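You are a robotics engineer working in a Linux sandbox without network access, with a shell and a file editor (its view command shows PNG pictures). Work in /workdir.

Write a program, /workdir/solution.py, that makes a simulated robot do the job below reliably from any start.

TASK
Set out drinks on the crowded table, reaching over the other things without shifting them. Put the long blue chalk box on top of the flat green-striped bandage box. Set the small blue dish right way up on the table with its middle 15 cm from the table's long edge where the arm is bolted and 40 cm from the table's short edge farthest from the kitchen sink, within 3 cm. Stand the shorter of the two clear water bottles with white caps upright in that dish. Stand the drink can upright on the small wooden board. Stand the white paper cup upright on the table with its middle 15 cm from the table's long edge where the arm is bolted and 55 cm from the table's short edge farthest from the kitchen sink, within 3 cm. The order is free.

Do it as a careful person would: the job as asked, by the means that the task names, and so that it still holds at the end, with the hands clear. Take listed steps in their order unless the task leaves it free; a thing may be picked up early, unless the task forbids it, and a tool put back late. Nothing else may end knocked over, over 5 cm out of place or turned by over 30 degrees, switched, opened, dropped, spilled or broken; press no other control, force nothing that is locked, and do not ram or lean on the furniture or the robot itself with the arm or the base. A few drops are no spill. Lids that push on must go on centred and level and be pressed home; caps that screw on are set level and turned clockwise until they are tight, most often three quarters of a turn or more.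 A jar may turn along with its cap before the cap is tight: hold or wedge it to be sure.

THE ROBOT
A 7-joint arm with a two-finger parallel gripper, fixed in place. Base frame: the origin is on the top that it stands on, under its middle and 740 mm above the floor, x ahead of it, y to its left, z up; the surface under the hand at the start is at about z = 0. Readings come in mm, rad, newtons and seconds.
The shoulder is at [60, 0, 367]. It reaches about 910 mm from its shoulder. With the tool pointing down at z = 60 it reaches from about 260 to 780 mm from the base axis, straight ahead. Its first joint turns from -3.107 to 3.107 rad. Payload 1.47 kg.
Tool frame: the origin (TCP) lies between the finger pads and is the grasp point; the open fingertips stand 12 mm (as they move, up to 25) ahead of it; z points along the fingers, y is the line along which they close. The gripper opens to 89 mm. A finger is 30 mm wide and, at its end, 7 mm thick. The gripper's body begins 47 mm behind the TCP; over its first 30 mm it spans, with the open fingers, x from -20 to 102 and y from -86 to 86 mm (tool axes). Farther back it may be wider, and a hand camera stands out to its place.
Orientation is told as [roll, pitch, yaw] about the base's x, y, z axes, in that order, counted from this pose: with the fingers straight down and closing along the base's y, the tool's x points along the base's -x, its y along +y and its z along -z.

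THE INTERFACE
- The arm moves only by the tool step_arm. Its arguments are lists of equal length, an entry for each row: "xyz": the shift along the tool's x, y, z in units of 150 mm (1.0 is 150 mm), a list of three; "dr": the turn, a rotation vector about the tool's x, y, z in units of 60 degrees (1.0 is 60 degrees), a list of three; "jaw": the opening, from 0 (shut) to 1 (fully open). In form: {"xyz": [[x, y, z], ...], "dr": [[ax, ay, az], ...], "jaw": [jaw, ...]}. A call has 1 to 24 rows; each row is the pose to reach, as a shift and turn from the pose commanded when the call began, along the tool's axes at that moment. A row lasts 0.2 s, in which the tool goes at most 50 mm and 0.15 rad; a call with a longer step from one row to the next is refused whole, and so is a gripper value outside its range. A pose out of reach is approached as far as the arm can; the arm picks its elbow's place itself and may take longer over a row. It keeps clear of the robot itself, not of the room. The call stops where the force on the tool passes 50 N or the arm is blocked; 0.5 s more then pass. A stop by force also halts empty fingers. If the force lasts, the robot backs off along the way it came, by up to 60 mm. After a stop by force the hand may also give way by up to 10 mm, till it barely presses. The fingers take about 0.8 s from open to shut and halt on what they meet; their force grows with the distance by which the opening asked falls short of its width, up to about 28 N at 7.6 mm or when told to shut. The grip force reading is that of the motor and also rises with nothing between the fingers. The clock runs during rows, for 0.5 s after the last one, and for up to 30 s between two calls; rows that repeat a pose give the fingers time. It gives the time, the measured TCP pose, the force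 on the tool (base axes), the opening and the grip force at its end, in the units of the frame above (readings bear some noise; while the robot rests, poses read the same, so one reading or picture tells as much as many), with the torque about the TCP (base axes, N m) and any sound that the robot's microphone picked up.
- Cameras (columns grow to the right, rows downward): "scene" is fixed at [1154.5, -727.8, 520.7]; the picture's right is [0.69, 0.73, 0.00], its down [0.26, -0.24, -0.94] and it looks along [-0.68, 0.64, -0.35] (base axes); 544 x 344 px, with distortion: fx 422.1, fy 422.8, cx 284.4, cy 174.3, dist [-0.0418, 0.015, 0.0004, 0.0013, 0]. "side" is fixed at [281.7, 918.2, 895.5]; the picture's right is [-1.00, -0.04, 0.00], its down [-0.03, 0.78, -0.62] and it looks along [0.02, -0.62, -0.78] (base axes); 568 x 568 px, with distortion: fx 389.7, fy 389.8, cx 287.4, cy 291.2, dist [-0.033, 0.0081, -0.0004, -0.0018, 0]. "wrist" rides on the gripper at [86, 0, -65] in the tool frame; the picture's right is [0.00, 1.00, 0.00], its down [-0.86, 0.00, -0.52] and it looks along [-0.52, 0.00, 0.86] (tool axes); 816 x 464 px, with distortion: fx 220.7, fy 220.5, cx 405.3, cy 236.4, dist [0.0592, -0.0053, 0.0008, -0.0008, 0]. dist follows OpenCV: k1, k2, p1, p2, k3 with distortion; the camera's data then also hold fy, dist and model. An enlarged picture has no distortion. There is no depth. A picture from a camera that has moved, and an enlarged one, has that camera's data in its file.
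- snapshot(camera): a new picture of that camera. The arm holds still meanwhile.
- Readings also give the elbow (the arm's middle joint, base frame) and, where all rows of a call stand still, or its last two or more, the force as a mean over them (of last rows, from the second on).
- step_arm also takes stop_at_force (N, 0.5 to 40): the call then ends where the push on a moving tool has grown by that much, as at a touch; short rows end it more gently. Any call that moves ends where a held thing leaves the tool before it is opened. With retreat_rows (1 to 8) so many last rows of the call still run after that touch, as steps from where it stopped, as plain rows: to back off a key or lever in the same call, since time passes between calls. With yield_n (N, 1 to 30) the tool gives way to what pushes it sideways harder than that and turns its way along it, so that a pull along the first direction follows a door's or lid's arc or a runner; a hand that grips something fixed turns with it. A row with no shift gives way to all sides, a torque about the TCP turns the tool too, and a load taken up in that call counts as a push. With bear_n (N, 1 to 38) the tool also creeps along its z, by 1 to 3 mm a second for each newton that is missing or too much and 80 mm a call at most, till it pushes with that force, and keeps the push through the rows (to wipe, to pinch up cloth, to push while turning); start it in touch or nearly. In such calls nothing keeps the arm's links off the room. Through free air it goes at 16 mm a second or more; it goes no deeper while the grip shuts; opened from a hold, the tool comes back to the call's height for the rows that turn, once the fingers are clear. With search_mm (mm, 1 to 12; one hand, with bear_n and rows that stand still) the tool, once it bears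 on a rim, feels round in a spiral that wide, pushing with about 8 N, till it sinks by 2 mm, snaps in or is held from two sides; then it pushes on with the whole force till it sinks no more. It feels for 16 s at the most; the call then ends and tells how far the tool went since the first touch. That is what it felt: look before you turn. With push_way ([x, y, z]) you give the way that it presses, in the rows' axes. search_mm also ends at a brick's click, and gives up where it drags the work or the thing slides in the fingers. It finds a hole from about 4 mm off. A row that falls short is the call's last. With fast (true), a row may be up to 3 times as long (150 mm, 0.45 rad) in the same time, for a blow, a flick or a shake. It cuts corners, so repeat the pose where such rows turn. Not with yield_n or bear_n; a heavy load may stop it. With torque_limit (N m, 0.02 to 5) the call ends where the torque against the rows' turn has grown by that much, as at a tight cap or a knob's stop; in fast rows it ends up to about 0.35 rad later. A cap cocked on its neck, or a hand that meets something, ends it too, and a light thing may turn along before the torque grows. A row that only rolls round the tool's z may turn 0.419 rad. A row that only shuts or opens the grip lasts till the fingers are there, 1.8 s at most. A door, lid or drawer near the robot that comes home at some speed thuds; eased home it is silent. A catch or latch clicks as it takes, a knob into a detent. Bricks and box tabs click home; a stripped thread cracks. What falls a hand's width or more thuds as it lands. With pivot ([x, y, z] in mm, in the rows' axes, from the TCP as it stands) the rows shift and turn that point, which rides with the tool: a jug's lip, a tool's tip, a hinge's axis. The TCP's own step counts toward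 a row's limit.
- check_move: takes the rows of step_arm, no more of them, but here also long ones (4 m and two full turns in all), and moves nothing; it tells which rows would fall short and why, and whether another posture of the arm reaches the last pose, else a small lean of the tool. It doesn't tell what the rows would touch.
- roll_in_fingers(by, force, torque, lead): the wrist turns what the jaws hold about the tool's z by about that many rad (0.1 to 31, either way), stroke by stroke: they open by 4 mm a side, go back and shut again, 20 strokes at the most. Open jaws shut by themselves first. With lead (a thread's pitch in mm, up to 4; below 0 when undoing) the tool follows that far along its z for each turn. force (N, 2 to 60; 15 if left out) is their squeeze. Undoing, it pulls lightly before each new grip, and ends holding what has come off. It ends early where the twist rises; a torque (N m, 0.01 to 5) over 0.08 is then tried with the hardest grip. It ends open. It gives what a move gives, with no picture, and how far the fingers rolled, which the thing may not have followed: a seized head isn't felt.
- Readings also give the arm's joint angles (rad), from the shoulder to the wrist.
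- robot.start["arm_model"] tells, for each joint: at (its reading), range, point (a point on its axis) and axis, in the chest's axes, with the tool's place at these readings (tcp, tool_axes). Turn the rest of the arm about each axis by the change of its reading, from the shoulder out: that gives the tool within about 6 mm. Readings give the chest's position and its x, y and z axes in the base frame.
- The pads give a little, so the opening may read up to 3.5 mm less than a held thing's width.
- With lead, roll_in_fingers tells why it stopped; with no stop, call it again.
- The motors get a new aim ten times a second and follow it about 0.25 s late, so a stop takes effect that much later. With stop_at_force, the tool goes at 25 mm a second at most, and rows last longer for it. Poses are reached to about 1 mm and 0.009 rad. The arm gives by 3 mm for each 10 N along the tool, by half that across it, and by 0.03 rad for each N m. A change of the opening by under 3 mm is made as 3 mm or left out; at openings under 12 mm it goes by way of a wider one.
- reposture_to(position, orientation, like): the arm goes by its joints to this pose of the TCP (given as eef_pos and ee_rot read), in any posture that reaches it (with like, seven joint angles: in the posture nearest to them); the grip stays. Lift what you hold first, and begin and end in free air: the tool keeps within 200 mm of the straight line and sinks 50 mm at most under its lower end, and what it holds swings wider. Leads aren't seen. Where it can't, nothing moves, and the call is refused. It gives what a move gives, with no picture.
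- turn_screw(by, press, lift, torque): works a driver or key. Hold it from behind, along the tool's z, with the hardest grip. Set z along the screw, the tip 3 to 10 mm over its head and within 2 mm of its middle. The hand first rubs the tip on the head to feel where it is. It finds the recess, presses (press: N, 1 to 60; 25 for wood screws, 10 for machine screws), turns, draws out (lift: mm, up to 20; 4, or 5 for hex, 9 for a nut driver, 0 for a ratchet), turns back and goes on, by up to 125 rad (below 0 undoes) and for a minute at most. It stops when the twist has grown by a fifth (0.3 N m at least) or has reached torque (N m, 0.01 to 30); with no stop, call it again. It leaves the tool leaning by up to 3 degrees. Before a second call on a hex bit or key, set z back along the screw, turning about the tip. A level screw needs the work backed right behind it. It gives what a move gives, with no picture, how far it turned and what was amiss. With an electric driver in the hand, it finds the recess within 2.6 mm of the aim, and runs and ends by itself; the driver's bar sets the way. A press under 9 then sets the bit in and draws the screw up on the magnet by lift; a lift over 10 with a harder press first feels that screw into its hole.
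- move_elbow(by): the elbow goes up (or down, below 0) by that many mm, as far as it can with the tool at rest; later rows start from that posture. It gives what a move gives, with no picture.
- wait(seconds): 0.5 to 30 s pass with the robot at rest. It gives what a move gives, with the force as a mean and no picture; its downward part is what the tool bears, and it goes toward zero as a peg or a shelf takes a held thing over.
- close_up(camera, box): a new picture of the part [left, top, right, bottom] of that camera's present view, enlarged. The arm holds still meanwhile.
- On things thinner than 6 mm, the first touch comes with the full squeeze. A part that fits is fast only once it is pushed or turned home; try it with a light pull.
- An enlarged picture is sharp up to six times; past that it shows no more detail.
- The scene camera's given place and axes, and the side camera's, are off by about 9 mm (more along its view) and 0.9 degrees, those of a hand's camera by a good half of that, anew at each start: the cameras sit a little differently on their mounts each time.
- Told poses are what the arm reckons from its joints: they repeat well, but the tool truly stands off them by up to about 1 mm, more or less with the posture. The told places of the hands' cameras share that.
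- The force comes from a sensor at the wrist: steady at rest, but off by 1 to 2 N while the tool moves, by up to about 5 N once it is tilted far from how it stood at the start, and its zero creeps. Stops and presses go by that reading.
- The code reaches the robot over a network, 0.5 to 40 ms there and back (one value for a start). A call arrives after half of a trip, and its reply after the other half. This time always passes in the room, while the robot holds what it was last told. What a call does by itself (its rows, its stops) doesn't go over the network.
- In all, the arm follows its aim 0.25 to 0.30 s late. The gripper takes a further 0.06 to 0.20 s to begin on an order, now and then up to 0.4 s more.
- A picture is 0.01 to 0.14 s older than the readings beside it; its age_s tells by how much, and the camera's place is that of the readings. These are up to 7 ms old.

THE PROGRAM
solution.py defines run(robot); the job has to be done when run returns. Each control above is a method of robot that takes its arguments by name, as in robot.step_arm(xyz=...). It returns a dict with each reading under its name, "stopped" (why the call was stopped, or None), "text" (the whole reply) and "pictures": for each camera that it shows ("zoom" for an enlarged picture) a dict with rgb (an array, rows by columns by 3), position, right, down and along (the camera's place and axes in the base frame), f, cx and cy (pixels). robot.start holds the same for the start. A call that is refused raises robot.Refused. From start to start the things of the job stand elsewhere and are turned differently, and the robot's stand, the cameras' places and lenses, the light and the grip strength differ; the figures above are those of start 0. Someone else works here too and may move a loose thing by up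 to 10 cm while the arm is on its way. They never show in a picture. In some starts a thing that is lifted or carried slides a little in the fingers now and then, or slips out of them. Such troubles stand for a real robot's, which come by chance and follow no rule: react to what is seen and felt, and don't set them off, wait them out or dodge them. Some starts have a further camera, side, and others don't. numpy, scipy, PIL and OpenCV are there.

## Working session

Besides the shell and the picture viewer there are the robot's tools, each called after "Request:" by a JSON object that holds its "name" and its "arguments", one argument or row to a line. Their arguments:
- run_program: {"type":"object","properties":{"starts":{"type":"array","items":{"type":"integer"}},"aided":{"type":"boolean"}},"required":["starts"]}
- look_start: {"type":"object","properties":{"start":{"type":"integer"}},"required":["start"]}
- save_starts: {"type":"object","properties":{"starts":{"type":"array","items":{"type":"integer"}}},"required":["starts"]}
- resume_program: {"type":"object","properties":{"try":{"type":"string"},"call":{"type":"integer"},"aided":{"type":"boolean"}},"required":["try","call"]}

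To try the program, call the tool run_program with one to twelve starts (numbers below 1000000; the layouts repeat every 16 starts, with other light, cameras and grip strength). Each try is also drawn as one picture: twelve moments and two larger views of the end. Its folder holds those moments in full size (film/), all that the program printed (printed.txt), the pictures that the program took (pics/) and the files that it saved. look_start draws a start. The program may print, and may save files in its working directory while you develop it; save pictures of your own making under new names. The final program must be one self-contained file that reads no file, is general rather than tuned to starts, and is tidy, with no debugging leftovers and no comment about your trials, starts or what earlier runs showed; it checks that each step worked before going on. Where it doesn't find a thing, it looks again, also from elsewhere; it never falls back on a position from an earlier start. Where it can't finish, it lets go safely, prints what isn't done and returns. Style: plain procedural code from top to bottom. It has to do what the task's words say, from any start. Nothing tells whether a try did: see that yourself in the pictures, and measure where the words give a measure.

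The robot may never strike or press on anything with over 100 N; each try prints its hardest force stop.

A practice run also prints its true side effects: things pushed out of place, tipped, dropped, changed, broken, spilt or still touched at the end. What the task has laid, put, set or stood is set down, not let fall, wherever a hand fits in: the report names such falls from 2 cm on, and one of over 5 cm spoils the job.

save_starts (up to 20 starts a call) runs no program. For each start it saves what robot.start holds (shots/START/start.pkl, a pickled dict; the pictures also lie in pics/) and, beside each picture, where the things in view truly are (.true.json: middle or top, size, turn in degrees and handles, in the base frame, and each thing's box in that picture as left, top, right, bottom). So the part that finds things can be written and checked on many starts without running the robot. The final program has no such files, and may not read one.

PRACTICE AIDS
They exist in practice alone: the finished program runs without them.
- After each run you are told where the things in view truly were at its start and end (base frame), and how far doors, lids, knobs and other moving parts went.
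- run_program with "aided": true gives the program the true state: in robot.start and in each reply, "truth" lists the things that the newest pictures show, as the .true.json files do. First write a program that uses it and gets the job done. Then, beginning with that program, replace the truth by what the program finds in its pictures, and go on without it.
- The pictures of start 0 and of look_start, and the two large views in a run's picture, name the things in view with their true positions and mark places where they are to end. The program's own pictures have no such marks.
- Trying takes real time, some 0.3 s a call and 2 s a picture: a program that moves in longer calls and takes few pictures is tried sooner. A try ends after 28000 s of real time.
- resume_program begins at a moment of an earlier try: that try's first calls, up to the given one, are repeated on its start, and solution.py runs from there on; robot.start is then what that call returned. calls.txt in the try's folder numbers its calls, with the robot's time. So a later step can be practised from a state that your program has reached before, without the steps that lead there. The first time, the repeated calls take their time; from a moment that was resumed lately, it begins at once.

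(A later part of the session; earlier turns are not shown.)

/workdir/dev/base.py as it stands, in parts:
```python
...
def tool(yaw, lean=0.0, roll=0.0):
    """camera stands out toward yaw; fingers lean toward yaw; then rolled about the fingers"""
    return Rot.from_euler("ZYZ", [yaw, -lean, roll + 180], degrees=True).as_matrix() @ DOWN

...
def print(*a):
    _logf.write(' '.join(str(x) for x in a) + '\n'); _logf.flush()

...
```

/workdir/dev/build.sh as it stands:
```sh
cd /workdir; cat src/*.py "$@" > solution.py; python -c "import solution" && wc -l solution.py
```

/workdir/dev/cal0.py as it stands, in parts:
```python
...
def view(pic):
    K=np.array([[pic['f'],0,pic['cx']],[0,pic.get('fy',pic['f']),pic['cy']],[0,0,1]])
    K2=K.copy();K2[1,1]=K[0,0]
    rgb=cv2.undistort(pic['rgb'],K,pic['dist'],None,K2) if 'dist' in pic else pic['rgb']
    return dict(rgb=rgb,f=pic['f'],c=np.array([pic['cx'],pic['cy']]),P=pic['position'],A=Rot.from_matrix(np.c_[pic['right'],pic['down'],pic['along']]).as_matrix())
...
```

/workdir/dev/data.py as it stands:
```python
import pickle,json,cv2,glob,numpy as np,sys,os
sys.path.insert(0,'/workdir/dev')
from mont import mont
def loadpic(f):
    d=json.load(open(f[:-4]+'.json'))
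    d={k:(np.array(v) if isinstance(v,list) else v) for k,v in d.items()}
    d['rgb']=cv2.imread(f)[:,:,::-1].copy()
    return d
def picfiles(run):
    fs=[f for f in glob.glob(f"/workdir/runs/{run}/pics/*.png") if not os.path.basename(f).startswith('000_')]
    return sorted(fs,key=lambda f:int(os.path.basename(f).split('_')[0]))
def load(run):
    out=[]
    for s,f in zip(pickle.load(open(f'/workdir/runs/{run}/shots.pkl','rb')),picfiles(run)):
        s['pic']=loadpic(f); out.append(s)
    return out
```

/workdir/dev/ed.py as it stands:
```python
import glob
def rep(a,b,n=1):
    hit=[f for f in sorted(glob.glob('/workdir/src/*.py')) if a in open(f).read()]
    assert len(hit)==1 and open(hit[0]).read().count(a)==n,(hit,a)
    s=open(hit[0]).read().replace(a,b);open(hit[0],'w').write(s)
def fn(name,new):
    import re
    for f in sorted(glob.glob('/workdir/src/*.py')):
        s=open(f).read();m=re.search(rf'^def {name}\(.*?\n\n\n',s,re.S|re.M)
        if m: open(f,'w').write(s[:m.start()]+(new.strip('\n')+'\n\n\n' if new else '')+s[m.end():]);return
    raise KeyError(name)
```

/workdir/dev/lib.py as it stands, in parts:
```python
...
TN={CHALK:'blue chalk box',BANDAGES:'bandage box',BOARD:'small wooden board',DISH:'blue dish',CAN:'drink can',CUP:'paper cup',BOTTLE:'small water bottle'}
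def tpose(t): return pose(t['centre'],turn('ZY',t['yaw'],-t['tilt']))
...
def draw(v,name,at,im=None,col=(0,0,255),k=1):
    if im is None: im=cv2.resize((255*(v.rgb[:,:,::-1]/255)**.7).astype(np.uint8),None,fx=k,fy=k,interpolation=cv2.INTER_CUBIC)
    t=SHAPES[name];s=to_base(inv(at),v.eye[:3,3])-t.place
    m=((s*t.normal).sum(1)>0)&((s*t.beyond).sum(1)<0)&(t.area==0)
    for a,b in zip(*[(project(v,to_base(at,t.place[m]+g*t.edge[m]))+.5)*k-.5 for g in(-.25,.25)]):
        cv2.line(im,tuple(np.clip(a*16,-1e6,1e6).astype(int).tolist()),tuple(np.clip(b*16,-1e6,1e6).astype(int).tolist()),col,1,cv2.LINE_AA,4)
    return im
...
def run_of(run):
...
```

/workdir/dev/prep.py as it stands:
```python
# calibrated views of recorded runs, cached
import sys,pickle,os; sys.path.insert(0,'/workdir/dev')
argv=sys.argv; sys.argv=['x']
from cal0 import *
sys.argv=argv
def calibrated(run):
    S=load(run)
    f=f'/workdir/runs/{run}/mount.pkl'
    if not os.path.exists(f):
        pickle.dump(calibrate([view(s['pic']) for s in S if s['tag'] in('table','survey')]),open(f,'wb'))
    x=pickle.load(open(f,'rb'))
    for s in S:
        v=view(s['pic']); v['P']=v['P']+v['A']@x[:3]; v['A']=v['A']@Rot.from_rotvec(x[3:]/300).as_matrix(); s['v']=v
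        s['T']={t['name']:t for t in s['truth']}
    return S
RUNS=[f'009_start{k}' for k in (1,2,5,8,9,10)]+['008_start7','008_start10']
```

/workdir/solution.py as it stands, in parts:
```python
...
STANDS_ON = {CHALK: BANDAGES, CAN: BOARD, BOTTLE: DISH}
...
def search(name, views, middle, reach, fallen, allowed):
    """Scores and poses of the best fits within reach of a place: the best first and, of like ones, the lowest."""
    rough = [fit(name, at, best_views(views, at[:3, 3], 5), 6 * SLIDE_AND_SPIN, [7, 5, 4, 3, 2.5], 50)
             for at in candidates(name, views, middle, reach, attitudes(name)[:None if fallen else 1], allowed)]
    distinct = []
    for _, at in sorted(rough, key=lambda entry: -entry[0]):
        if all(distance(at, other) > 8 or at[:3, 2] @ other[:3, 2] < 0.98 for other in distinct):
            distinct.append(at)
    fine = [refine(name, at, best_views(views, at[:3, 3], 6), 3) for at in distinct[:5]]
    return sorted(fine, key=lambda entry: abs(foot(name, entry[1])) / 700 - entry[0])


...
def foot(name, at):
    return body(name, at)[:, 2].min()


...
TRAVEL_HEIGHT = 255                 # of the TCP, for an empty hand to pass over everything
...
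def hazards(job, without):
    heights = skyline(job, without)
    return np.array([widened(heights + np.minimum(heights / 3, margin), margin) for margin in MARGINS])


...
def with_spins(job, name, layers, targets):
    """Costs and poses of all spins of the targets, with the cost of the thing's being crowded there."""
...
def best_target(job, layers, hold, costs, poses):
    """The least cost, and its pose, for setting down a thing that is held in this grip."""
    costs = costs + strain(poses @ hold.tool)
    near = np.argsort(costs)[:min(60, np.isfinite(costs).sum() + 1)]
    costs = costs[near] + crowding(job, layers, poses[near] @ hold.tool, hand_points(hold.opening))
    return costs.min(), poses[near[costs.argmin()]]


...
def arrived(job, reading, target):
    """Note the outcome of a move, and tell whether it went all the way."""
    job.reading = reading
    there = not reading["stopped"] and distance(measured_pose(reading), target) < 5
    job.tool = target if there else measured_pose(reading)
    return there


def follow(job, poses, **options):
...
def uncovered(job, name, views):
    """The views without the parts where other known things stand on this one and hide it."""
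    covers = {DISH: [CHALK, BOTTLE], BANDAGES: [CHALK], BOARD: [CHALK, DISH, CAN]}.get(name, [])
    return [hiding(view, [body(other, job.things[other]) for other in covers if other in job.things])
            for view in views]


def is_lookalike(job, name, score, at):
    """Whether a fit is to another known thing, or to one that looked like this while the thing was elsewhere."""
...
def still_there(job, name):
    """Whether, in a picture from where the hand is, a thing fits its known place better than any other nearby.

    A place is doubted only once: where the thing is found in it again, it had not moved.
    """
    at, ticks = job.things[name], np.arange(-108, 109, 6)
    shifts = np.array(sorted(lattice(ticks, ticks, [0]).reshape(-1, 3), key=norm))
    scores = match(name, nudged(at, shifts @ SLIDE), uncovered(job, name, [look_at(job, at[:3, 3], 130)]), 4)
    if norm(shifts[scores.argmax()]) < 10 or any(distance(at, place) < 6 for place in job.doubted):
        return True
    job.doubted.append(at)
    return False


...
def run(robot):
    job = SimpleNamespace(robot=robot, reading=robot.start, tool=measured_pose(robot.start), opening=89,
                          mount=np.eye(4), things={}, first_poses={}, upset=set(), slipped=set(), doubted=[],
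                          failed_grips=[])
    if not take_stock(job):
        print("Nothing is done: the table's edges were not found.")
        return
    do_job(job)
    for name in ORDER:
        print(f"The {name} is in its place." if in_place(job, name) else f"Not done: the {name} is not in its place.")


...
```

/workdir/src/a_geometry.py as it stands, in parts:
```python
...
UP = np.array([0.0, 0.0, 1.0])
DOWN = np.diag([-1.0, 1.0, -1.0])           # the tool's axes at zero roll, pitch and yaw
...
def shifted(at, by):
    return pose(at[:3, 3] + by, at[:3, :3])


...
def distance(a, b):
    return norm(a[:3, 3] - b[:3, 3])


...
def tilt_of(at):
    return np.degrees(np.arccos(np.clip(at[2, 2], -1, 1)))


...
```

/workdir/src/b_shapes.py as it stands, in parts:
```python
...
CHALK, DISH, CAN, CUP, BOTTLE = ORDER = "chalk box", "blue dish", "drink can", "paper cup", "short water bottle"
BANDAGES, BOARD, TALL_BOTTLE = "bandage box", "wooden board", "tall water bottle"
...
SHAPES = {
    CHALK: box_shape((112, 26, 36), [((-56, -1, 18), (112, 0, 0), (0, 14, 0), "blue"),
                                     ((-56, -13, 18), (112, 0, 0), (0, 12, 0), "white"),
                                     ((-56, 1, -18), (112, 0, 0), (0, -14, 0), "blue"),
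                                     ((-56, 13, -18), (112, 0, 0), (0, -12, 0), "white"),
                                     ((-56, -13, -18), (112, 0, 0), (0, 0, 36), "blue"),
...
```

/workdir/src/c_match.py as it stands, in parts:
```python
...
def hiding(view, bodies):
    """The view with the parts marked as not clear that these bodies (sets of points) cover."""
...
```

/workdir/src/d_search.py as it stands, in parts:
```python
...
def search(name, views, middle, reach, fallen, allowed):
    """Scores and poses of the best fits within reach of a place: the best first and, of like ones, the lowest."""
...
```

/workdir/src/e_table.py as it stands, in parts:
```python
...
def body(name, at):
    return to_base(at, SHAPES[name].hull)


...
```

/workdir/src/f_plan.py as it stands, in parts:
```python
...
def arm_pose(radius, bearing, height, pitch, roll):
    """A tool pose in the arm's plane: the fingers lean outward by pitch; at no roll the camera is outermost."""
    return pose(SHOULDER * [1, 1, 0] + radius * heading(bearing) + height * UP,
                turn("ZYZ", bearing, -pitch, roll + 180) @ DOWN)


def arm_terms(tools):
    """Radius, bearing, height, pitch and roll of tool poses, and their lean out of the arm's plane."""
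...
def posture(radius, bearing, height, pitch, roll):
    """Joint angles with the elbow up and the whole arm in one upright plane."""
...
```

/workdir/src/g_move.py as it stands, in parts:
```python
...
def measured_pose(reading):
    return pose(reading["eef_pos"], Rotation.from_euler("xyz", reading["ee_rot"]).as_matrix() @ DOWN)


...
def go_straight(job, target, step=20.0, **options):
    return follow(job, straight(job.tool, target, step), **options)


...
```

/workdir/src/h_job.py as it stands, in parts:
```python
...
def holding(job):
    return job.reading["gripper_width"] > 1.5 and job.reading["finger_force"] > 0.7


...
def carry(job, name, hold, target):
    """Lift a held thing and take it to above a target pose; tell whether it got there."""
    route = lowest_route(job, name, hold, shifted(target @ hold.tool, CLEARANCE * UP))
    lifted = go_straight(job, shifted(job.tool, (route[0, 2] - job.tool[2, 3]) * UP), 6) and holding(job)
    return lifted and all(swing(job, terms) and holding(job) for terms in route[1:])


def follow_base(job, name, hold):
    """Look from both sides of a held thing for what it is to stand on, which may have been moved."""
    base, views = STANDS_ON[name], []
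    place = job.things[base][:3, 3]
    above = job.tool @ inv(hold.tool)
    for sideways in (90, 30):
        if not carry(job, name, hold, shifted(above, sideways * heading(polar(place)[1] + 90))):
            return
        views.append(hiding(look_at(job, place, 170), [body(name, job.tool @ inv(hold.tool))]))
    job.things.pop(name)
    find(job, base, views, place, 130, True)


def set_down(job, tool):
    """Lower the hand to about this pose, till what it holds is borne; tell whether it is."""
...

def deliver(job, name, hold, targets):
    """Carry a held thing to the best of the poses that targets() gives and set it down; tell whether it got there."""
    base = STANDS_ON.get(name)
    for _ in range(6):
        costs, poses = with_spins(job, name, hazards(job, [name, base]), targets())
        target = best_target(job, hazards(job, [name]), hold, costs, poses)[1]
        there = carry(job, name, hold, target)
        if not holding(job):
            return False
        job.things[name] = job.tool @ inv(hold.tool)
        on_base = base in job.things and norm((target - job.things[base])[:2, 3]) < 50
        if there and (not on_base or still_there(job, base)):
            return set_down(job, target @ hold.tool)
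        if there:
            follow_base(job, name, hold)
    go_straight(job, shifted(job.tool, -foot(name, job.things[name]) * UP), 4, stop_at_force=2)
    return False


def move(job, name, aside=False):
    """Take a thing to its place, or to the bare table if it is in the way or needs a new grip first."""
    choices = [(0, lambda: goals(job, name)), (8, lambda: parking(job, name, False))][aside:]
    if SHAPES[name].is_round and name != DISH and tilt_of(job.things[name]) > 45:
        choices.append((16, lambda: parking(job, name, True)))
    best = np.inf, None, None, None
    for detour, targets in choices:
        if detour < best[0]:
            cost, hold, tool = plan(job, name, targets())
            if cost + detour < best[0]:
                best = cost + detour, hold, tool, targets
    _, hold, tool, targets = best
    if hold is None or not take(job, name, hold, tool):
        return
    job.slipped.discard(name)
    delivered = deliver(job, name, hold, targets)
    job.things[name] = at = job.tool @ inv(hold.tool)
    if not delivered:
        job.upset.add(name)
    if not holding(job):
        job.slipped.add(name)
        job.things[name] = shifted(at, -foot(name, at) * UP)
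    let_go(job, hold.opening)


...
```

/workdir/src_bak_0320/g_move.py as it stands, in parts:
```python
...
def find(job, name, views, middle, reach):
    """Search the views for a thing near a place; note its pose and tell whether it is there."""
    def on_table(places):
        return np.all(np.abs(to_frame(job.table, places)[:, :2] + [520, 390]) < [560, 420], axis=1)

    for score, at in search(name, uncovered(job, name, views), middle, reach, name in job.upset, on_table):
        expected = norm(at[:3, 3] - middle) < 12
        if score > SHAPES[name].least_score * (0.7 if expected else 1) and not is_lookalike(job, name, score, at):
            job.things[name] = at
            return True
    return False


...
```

```bash
cd /workdir && cat > dev/exp2.py <<'EOF'


def run(robot):
    r=robot.start
    job = SimpleNamespace(robot=robot, reading=r, tool=measured_pose(r), opening=0)
    for k in range(8):
        t=arm_terms(job.tool)[0];target=arm_pose(*t)
        try:
            r=robot.reposture_to(position=target[:3, 3].tolist(), like=np.array(posture(*t)).tolist(),orientation=Rotation.from_matrix(target[:3, :3] @ DOWN).as_euler("xyz").tolist())
            print('ok',t.round(),np.round(r['joint angles'],1),r['clock']);break
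        except robot.Refused as e:
            print('REF',t.round(),np.round(job.reading['joint angles'],1),np.round(posture(*t),1),e)
            go_straight(job,shifted(job.tool,20*UP))
EOF
sh dev/build.sh dev/exp2.py
```

```text
1232 solution.py
```

Request:
{"name": "resume_program", "arguments": {
  "try": "021_start237",
  "call": 65,
  "aided": true
}}

```text
start 237: the program ran to its end; ended at 110 s after 9 calls; force stops 0; side effects: blue box is still touched; blue box doesn't lie flat; picture: runs/022_start237/film.png
truly, at the start (base frame, mm): blue chalk box middle [526.0, 207.0, 43.0], turned 43.0 degrees; bandage box middle [696.0, 390.0, 31.0], turned 33.0 degrees; blue dish middle [584.0, 276.0, 24.0], turned 45.0 degrees; bare table strip top [156.0, 156.0, 0.0], turned 45.0 degrees; small water bottle middle [805.0, 363.0, 63.0], turned -5.0 degrees; drink can middle [292.0, -19.0, 53.0], turned -77.0 degrees; small wooden board middle [544.0, 231.0, 6.0], turned 45.0 degrees; paper cup middle [791.0, -94.0, 80.0], turned 18.0 degrees; low grey mug middle [538.0, 42.0, 32.0], turned 70.0 degrees; red wooden block middle [644.0, 316.0, 21.0], turned 45.0 degrees; green cup middle [632.0, 91.0, 29.0], turned 100.0 degrees; large glasses case lid middle [718.0, 197.0, 45.0], turned to -0.0 degrees (shut 0.0, open 108.0)
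truly, at the end (base frame, mm): blue chalk box middle [531.0, 202.0, 151.0], turned 40.0 degrees; bandage box middle [696.0, 390.0, 31.0], turned 33.0 degrees; blue dish middle [585.0, 276.0, 24.0], turned 46.0 degrees; bare table strip top [156.0, 156.0, 0.0], turned 45.0 degrees; small water bottle middle [805.0, 363.0, 63.0], turned -5.0 degrees; drink can middle [292.0, -19.0, 53.0], turned -77.0 degrees; small wooden board middle [544.0, 231.0, 6.0], turned 45.0 degrees; paper cup middle [791.0, -94.0, 80.0], turned 18.0 degrees; green cup middle [632.0, 91.0, 29.0], turned 100.0 degrees; low grey mug middle [538.0, 42.0, 32.0], turned 70.0 degrees; red wooden block middle [644.0, 316.0, 21.0], turned 45.0 degrees; large glasses case lid middle [718.0, 197.0, 45.0], turned to -0.0 degrees (shut 0.0, open 108.0); large glasses case middle [718.0, 197.0, 14.0], turned -17.0 degrees; toothbrush middle [685.0, -22.0, 69.0], turned 72.0 degrees; white mug middle [584.0, -60.0, 42.0], turned -128.0 degrees; white memo pad middle [701.0, 382.0, 10.0], turned 37.0 degrees
truly, parts that move: large glasses case lid turns from 0 (shut) to 108 (open) degrees: -0 at the start, -0 to -0 on the way, -0 at the end; flashlight switch slides from 0 (shut) to 7 (open) mm: -0 at the start, -0 to -0 on the way, -0 at the end; red tin lid turns from 0 (shut) to 108 (open) degrees: -0 at the start, -0 to -0 on the way, -0 at the end; thick catalog cover turns from 0 (shut) to 175 (open) degrees: -0 at the start, -0 to -0 on the way, -0 at the end; phone lid turns from 0 (shut) to 155 (open) degrees: -0 at the start, -0 to -0 on the way, -0 at the end
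REF [503.  24. 109.  32.  17.] [ 0.3  0.4  0.1  2.2  2.2  0.1 -2.4] [ 0.4  0.5  0.   2.5  0.  -0.4 -0.3] it found no way there; nothing moved
REF [503.  24. 129.  32.  17.] [ 0.3  0.4  0.2  2.2  2.   0.1 -2.3] [ 0.4  0.4  0.   2.5  0.  -0.4 -0.3] it found no way there; nothing moved
REF [503.  24. 149.  32.  17.] [ 0.2  0.3  0.3  2.3  1.9  0.  -2.2] [ 0.4  0.3  0.   2.6  0.  -0.3 -0.3] it found no way there; nothing moved
REF [503.  24. 169.  32.  17.] [ 0.1  0.3  0.4  2.3  1.7  0.  -2. ] [ 0.4  0.3  0.   2.6  0.  -0.2 -0.3] it found no way there; nothing moved
ok [503.  24. 189.  32.  17.] [ 0.4  0.2  0.1  2.6  0.2 -0.2 -0.5] 110.3
```

```bash
cd /workdir && for n in "bandage box" "wooden board" "blue dish" "chalk box" "drink can" "paper cup" "short water bottle"; do echo -n "$n: "; grep -h "still_there $n True" runs/01[23567]_*/log.txt | awk '{print $(NF-1)}' | sort -n | awk '{a[NR]=$1} END{for(i=1;i<=12;i++)printf "%s ",a[i]; print "... n="NR, "med",a[int(NR/2)]}'; done; grep -h "still_there.*FALSE" runs/01[23567]_*/log.txt | cut -c1-80; cat > /tmp/t1.py <<'EOF'
exec(open('/workdir/dev/lib.py').read())
ims=[]
for run,ks in (('021_start220',[21]),('021_start233',[21]),('021_start222',[21,22,23,24])):
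    job=run_of(run)
    for v in job.V(*ks): ims.append(cv2.resize(draw(v,BANDAGES,tpose(v.T[TN[BANDAGES]])),(600,341)))
cv2.imwrite('/tmp/a.png',np.vstack([np.hstack(ims[:3]),np.hstack(ims[3:])]))
EOF
python /tmp/t1.py
```

```text
bandage box: 0.00 0.00 0.00 0.00 0.00 0.00 0.00 0.00 0.00 0.00 0.00 0.00 ... n=31 med 0.31
wooden board: 0.46 0.48 0.48 0.48 0.49 0.49 0.50 0.50 0.51 0.51 0.57 0.60 ... n=29 med 0.63
blue dish: 0.00 0.35 0.37 0.37 0.47 0.51 0.53 0.54 0.56 0.56 0.59 0.60 ... n=130 med 0.73
chalk box: 0.50 0.51 0.52 0.53 0.53 0.54 0.54 0.54 0.54 0.54 0.54 0.55 ... n=94 med 0.61
drink can: 0.34 0.35 0.36 0.36 0.36 0.36 0.37 0.37 0.37 0.37 0.38 0.38 ... n=114 med 0.46
paper cup: 0.30 0.31 0.34 0.37 0.37 0.38 0.38 0.39 0.39 0.40 0.40 0.41 ... n=113 med 0.52
short water bottle: 0.31 0.32 0.32 0.32 0.33 0.36 0.37 0.38 0.39 0.39 0.40 0.40 ... n=101 med 0.46
436 p115 543s still_there paper cup FALSE 0.18 d14.0
147 p39  211s still_there drink can FALSE 0.43 d7.4
181 p49  242s still_there drink can FALSE 0.42 d8.4
138 p39  198s still_there blue dish FALSE 0.40 d32.2
247 p64  342s still_there paper cup FALSE 0.36 d7.4
275 p72  379s still_there paper cup FALSE 0.36 d8.1
303 p80  415s still_there paper cup FALSE 0.38 d7.6
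331 p88  451s still_there paper cup FALSE 0.38 d7.1
101 p28  146s still_there blue dish FALSE 0.72 d30.6
189 p47  266s still_there drink can FALSE 0.35 d80.7
191 p48  253s still_there paper cup FALSE 0.47 d36.5
154 p42  223s still_there blue dish FALSE 0.46 d53.7
119 p34  176s still_there chalk box FALSE 0.60 d12.0
337 p87  439s still_there drink can FALSE 0.37 d93.9
543 p139 692s still_there paper cup FALSE 0.28 d45.7
269 p76  342s still_there drink can FALSE 0.46 d12.0
400 p106 492s still_there paper cup FALSE 0.49 d35.0
579 p148 706s still_there blue dish FALSE 0.05 d81.6
267 p67  357s still_there drink can FALSE 0.38 d54.0
407 p103 520s still_there drink can FALSE 0.42 d18.0
664 p166 836s still_there short water bottle FALSE 0.30 d45.7
735 p186 921s still_there short water bottle FALSE 0.38 d26.8
773 p197 965s still_there short water bottle FALSE 0.23 d48.4
145 p39  197s still_there blue dish FALSE 0.44 d40.2
110 p31  152s still_there chalk box FALSE 0.60 d13.4
315 p81  398s still_there drink can FALSE 0.35 d99.3
389 p100 484s still_there paper cup FALSE 0.45 d70.0
```

View /tmp/a.png

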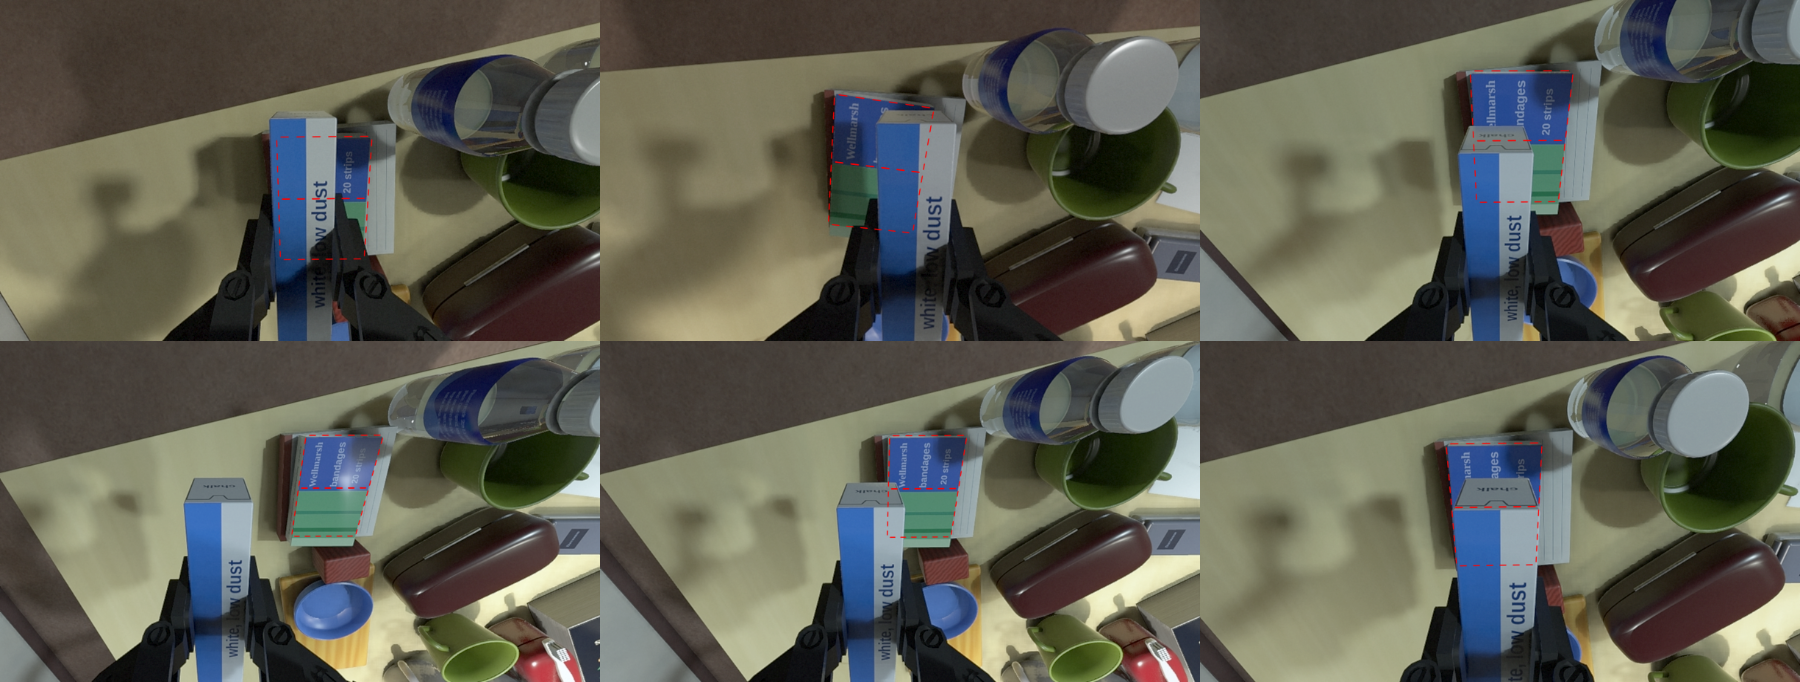

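```bash
cd /workdir && cat > /tmp/t1.py <<'EOF'
exec(open('/workdir/dev/lib.py').read())
ims=[]
job=run_of('021_start225');V=[hiding(v,[body(CHALK,tpose(v.T[TN[CHALK]]))]) for v in job.V(22,23)];at=tpose(V[0].T[TN[BANDAGES]])
R=search(BANDAGES,V,at[:3,3]+[28,47,0],130,False,lambda p:np.ones(len(p),bool));print([(round(float(s),2),np.rint(a[:3,3]-at[:3,3]).tolist(),int(tilt_of(a))) for s,a in R])
for v in V:
    im=draw(v,BANDAGES,R[0][1])
    for s,a in R[1:]:
        if distance(a,at)>20: im=draw(v,BANDAGES,a,im,(0,255,255));break
    im[v.clear==0]//=2
    ims.append(cv2.resize(im,(600,341)))
cv2.imwrite('/tmp/a.png',np.hstack(ims))
EOF
python /tmp/t1.py
```

```text
[(0.69, [-2.0, 1.0, 1.0], 0), (0.69, [-2.0, 1.0, 1.0], 0), (0.69, [-2.0, 1.0, 1.0], 0), (0.69, [-2.0, 1.0, 1.0], 0), (0.64, [-18.0, -47.0, -61.0], 0)]
```

View /tmp/a.png

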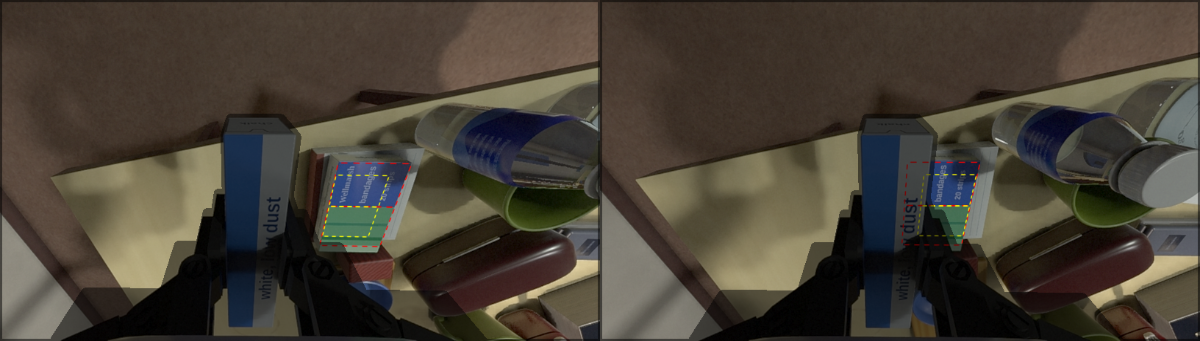

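```bash
cd /workdir && python - <<'EOF'
exec(open('dev/ed.py').read())
rep('''    return sorted(fine, key=lambda entry: abs(foot(name, entry[1])) / 700 - entry[0])''','''    fine = [(score, at) for score, at in fine if foot(name, at) > -15]
    return sorted(fine, key=lambda entry: abs(foot(name, entry[1])) / 700 - entry[0])''')
fn('swing','''
def go_by_joints(job, terms):
    """Go to a pose in the arm's plane, elbow up; tell whether the hand got there, or None if there is no way."""
    target = arm_pose(*terms)
    orientation = Rotation.from_matrix(target[:3, :3] @ DOWN).as_euler("xyz")
    try:
        reading = job.robot.reposture_to(position=target[:3, 3].tolist(), orientation=orientation.tolist(),
                                         like=np.array(posture(*terms)).tolist())
    except job.robot.Refused:
        return None
    return arrived(job, reading, target)


def swing(job, terms):
    """Go to a pose in the arm's plane, in legs short enough not to sag; a twisted arm rises to unwind."""
    start, terms = arm_terms(job.tool)[0], np.array(terms, float)
    count = int(np.abs((terms - start) / [220, 60, 300, 45, 200]).max()) + 1
    for leg in np.linspace(start, terms, count + 1)[1:]:
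        there = go_by_joints(job, leg)
        twisted = np.abs(job.reading["joint angles"][2:5:2]).max() > 0.8
        while (there is None and twisted and job.tool[2, 3] < TRAVEL_HEIGHT
               and go_straight(job, shifted(job.tool, 45 * UP), 10)):
            there = go_by_joints(job, [*leg[:2], job.tool[2, 3], *leg[3:]]) and go_straight(job, arm_pose(*leg), 10)
        if there is None:
            rows = [arm_pose(*row) for row in np.linspace(arm_terms(job.tool)[0], leg, 48)]
            there = go_straight(job, rows[0]) and follow(job, rows)
        if not there:
            return False
    return True
''')
rep('''    if norm(shifts[scores.argmax()]) < 10 or any(''','''    seen = scores.max() > 0.1 and norm(shifts[scores.argmax()]) < 10
    if seen or any(''')
rep('''    """Whether, in a picture from where the hand is, a thing fits its known place better than any other nearby.''','''    """Whether a picture from where the hand is shows a thing in its known place rather than another nearby.''')
rep('''"""Look from both sides of a held thing for what it is to stand on, which may have been moved."""''','''"""Look past a held thing, from two places, for what it is to stand on; that may have been moved."""''')
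fn('deliver','''
def deliver(job, name, hold, targets):
    """Carry a held thing to the best of the poses that targets() gives and set it down; tell whether it got there."""
    base = STANDS_ON.get(name)
    for _ in range(5):
        costs, poses = with_spins(job, name, hazards(job, [name, base]), targets())
        cost, target = best_target(job, hazards(job, [name]), hold, costs, poses)
        if cost == np.inf or not holding(job):
            break
        if carry(job, name, hold, target):
            job.things[name] = job.tool @ inv(hold.tool)
            on_base = base in job.things and norm((target - job.things[base])[:2, 3]) < 50
            if not on_base or still_there(job, base):
                return set_down(job, target @ hold.tool)
            follow_base(job, name, hold)
    return False
''')
rep('''    job.slipped.discard(name)
    delivered = deliver(job, name, hold, targets)
    job.things[name] = at = job.tool @ inv(hold.tool)
    if not delivered:
        job.upset.add(name)
    if not holding(job):
''','''    job.slipped.discard(name)
    if not deliver(job, name, hold, targets):
        job.upset.add(name)
        put_back = deliver(job, name, hold, lambda: [(0, tool @ inv(hold.tool))])
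        if not put_back and holding(job):
            set_down(job, shifted(job.tool, -foot(name, job.tool @ inv(hold.tool)) * UP))
    job.things[name] = at = job.tool @ inv(hold.tool)
    if not holding(job):
''')
EOF
sh dev/build.sh; grep -n "def set_down" -A16 src/h_job.py; awk 'length>120' solution.py; python -m pyflakes solution.py 2>&1 | head
```

```text
1233 solution.py
69:def set_down(job, tool):
70-    """Lower the hand to about this pose, till what it holds is borne; tell whether it is."""
71-    go_straight(job, shifted(tool, max(job.tool[2, 3] - tool[2, 3], 10) * UP))
72-    hanging = job.robot.wait(seconds=0.5)["contact_force"][2]
73-    for _ in range(6):
74-        near = shifted(tool, min(8, job.tool[2, 3] - tool[2, 3]) * UP)
75-        follow(job, straight(job.tool, near, 3) + straight(near, shifted(near, -22 * UP), 1.5), stop_at_force=2)
76-        job.reading = job.robot.wait(seconds=0.5)
77-        if not holding(job):
78-            break
79-        if abs(job.tool[2, 3] - tool[2, 3]) < 6 or job.reading["contact_force"][2] > hanging + 0.7:
80-            return True
81-    return False
82-
83-
84-def deliver(job, name, hold, targets):
85-    """Carry a held thing to the best of the poses that targets() gives and set it down; tell whether it got there."""
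python3.13: No module named pyflakes
```

```bash
cd /workdir && sed -n '/^def uncovered/,/^def take_stock/p' src/g_move.py; sed -n '/^def move/,/^def in_place/p' src/h_job.py; python - <<'EOF'
import ast,re,builtins
s=open('/workdir/solution.py').read();t=ast.parse(s)
names=[n.name for n in t.body if isinstance(n,ast.FunctionDef)]+[x.id for n in t.body if isinstance(n,ast.Assign) for tg in n.targets for x in ast.walk(tg) if isinstance(x,ast.Name)]
used=[n.id for n in ast.walk(t) if isinstance(n,ast.Name) and isinstance(n.ctx,ast.Load)]
print('unused',[n for n in names if n not in used])
for f in t.body:
    if isinstance(f,ast.FunctionDef):
        st={n.id for n in ast.walk(f) if isinstance(n,ast.Name) and isinstance(n.ctx,ast.Store)}|{a.arg for a in f.args.args}
        ld={n.id for n in ast.walk(f) if isinstance(n,ast.Name) and isinstance(n.ctx,ast.Load)}
        if st-ld-{'_'}: print(f.name,'unused local',st-ld-{'_'})
        if st&set(names): print(f.name,'shadows',st&set(names))
EOF
```

```text
def uncovered(job, name, views):
    """The views without the parts where other known things stand on this one and hide it."""
    covers = {DISH: [CHALK, BOTTLE], BANDAGES: [CHALK], BOARD: [CHALK, DISH, CAN]}.get(name, [])
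    return [hiding(view, [body(other, job.things[other]) for other in covers if other in job.things])
            for view in views]


def is_lookalike(job, name, score, at):
    """Whether a fit is to another known thing, or to one that looked like this while the thing was elsewhere."""
    if any(distance(at, other) < 18 for other in job.things.values()):
        return True
    if name not in job.first_poses or distance(at, job.first_poses[name]) < 45:
        return False
    before = fit(name, at, best_views(job.first_views, at[:3, 3], 5), 2 * SLIDE, [2, 2, 1, 1, 1])[0]
    return before > 0.7 * score


def sightings(job, name, views, middle, reach):
    """Scores and poses of what may be the thing within reach of a place, the best first."""
    def on_table(places):
        return np.all(np.abs(to_frame(job.table, places)[:, :2] + [520, 390]) < [560, 420], axis=1)

    return ((score, at) for score, at in search(name, uncovered(job, name, views), middle, reach, name in job.upset,
                                                on_table)
            if score > 0.7 * SHAPES[name].least_score and not is_lookalike(job, name, score, at))


def find(job, name, views, middle, reach, expected=False):
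    """Note a thing's pose and tell whether it is there; at a place where it is expected, a poorer fit will do.

    A thing that isn't seen standing is searched for in all attitudes from then on.
    """
    for score, at in sightings(job, name, views, middle, reach):
        if score > SHAPES[name].least_score or (expected and norm(at[:3, 3] - middle) < 12):
            job.things[name] = shifted(at, max(-foot(name, at), 0) * UP)
            return True
    if name in job.upset:
        return False
    job.upset.add(name)
    return find(job, name, views, middle, reach, expected)


def whole_table(job):
    return to_base(job.table, (-450, -390, 0)), 620


def look_for(job, name, place, expected):
    """Measure a thing's pose from close by, if it is near a place; tell whether it is."""
    for _ in range(3):
        job.things.pop(name, None)
        if not find(job, name, look_round(job, place), place, 140, expected):
            return False
        if norm(job.things[name][:3, 3] - place) < 60:
            break
        place = job.things[name][:3, 3]
    return True


def locate(job, name):
    """Measure a thing's pose, searching the whole table if it isn't where it was; tell whether it was found."""
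    if name in job.things and look_for(job, name, job.things[name][:3, 3], True):
        return True
    views = [developed(picture, job.mount, job.table_colour) for picture in survey(job)]
    return any(look_for(job, name, at[:3, 3], False) for _, at in sightings(job, name, views, *whole_table(job)))


def still_there(job, name):
    """Whether a picture from where the hand is shows a thing in its known place rather than another nearby.

    A place is doubted only once: where the thing is found in it again, it had not moved.
    """
    at, ticks = job.things[name], np.arange(-108, 109, 6)
    shifts = np.array(sorted(lattice(ticks, ticks, [0]).reshape(-1, 3), key=norm))
    scores = match(name, nudged(at, shifts @ SLIDE), uncovered(job, name, [look_at(job, at[:3, 3], 130)]), 4)
    seen = scores.max() > 0.1 and norm(shifts[scores.argmax()]) < 10
    if seen or any(distance(at, place) < 6 for place in job.doubted):
        return True
    job.doubted.append(at)
    return False


def take_stock(job):
def move(job, name, aside=False):
    """Take a thing to its place, or to the bare table if it is in the way or needs a new grip first."""
    choices = [(0, lambda: goals(job, name)), (8, lambda: parking(job, name, False))][aside:]
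    if SHAPES[name].is_round and name != DISH and tilt_of(job.things[name]) > 45:
        choices.append((16, lambda: parking(job, name, True)))
    best = np.inf, None, None, None
    for detour, targets in choices:
        if detour < best[0]:
            cost, hold, tool = plan(job, name, targets())
            if cost + detour < best[0]:
                best = cost + detour, hold, tool, targets
    _, hold, tool, targets = best
    if hold is None or not take(job, name, hold, tool):
        return
    job.slipped.discard(name)
    if not deliver(job, name, hold, targets):
        job.upset.add(name)
        put_back = deliver(job, name, hold, lambda: [(0, tool @ inv(hold.tool))])
        if not put_back and holding(job):
            set_down(job, shifted(job.tool, -foot(name, job.tool @ inv(hold.tool)) * UP))
    job.things[name] = at = job.tool @ inv(hold.tool)
    if not holding(job):
        job.slipped.add(name)
        job.things[name] = shifted(at, -foot(name, at) * UP)
    let_go(job, hold.opening)


# ---------------------------------------------------------------- the job

def in_place(job, name):
unused []
round_shape shadows {'spins', 'run'}
find_table shadows {'top'}
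smoothed shadows {'run'}
```

```bash
cd /workdir && python - <<'EOF'
exec(open('dev/ed.py').read())
import re
rep('''    return ((score, at) for score, at in search(name, uncovered(job, name, views), middle, reach, name in job.upset,
                                                on_table)
            if score > 0.7 * SHAPES[name].least_score and not is_lookalike(job, name, score, at))
''','''    for score, at in search(name, uncovered(job, name, views), middle, reach, name in job.upset, on_table):
        if score > 0.7 * SHAPES[name].least_score and not is_lookalike(job, name, score, at):
            yield score, at
''')
def rename(f,func,pairs):
    s=open(f).read();m=re.search(rf'^def {func}\(.*?\n\n\n',s,re.S|re.M);b=m.group(0)
    for a,c in pairs: b=re.sub(rf'\b{a}\b',c,b)
    open(f,'w').write(s[:m.start()]+b+s[m.end():])
rename('src/b_shapes.py','round_shape',[('spins','turns'),('runs','sides'),('run','side')])
rename('src/e_table.py','find_table',[('top','bare')])
rename('src/e_table.py','smoothed',[('run','path')])
rep('''    bare, floor = (cv2.morphologyEx(np.uint8(paint > 110) * view.clear, cv2.MORPH_OPEN, np.ones((5, 5)))
                      for''','''    bare, floor = (cv2.morphologyEx(np.uint8(paint > 110) * view.clear, cv2.MORPH_OPEN, np.ones((5, 5)))
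                       for''')
rep('''    job = SimpleNamespace(robot=robot, reading=robot.start, tool=measured_pose(robot.start), opening=89,
                          mount=np.eye(4), things={}, first_poses={}, upset=set(), slipped=set(), doubted=[],
                          failed_grips=[])
''','''    job = SimpleNamespace(
        robot=robot, reading=robot.start, mount=np.eye(4),
        tool=measured_pose(robot.start), opening=89,    # as last commanded
        things={}, first_poses={},                      # poses by name: as last seen, and as first seen
        upset=set(),                                    # things that may have fallen over
        slipped=set(),                                  # things that left the fingers and are yet to be set down
        doubted=[], failed_grips=[])                    # poses of things that seemed moved, and of failed grips
''')
EOF
sh dev/build.sh; awk 'length>120' solution.py; cp solution.py cand1.py
```

```text
1237 solution.py
```

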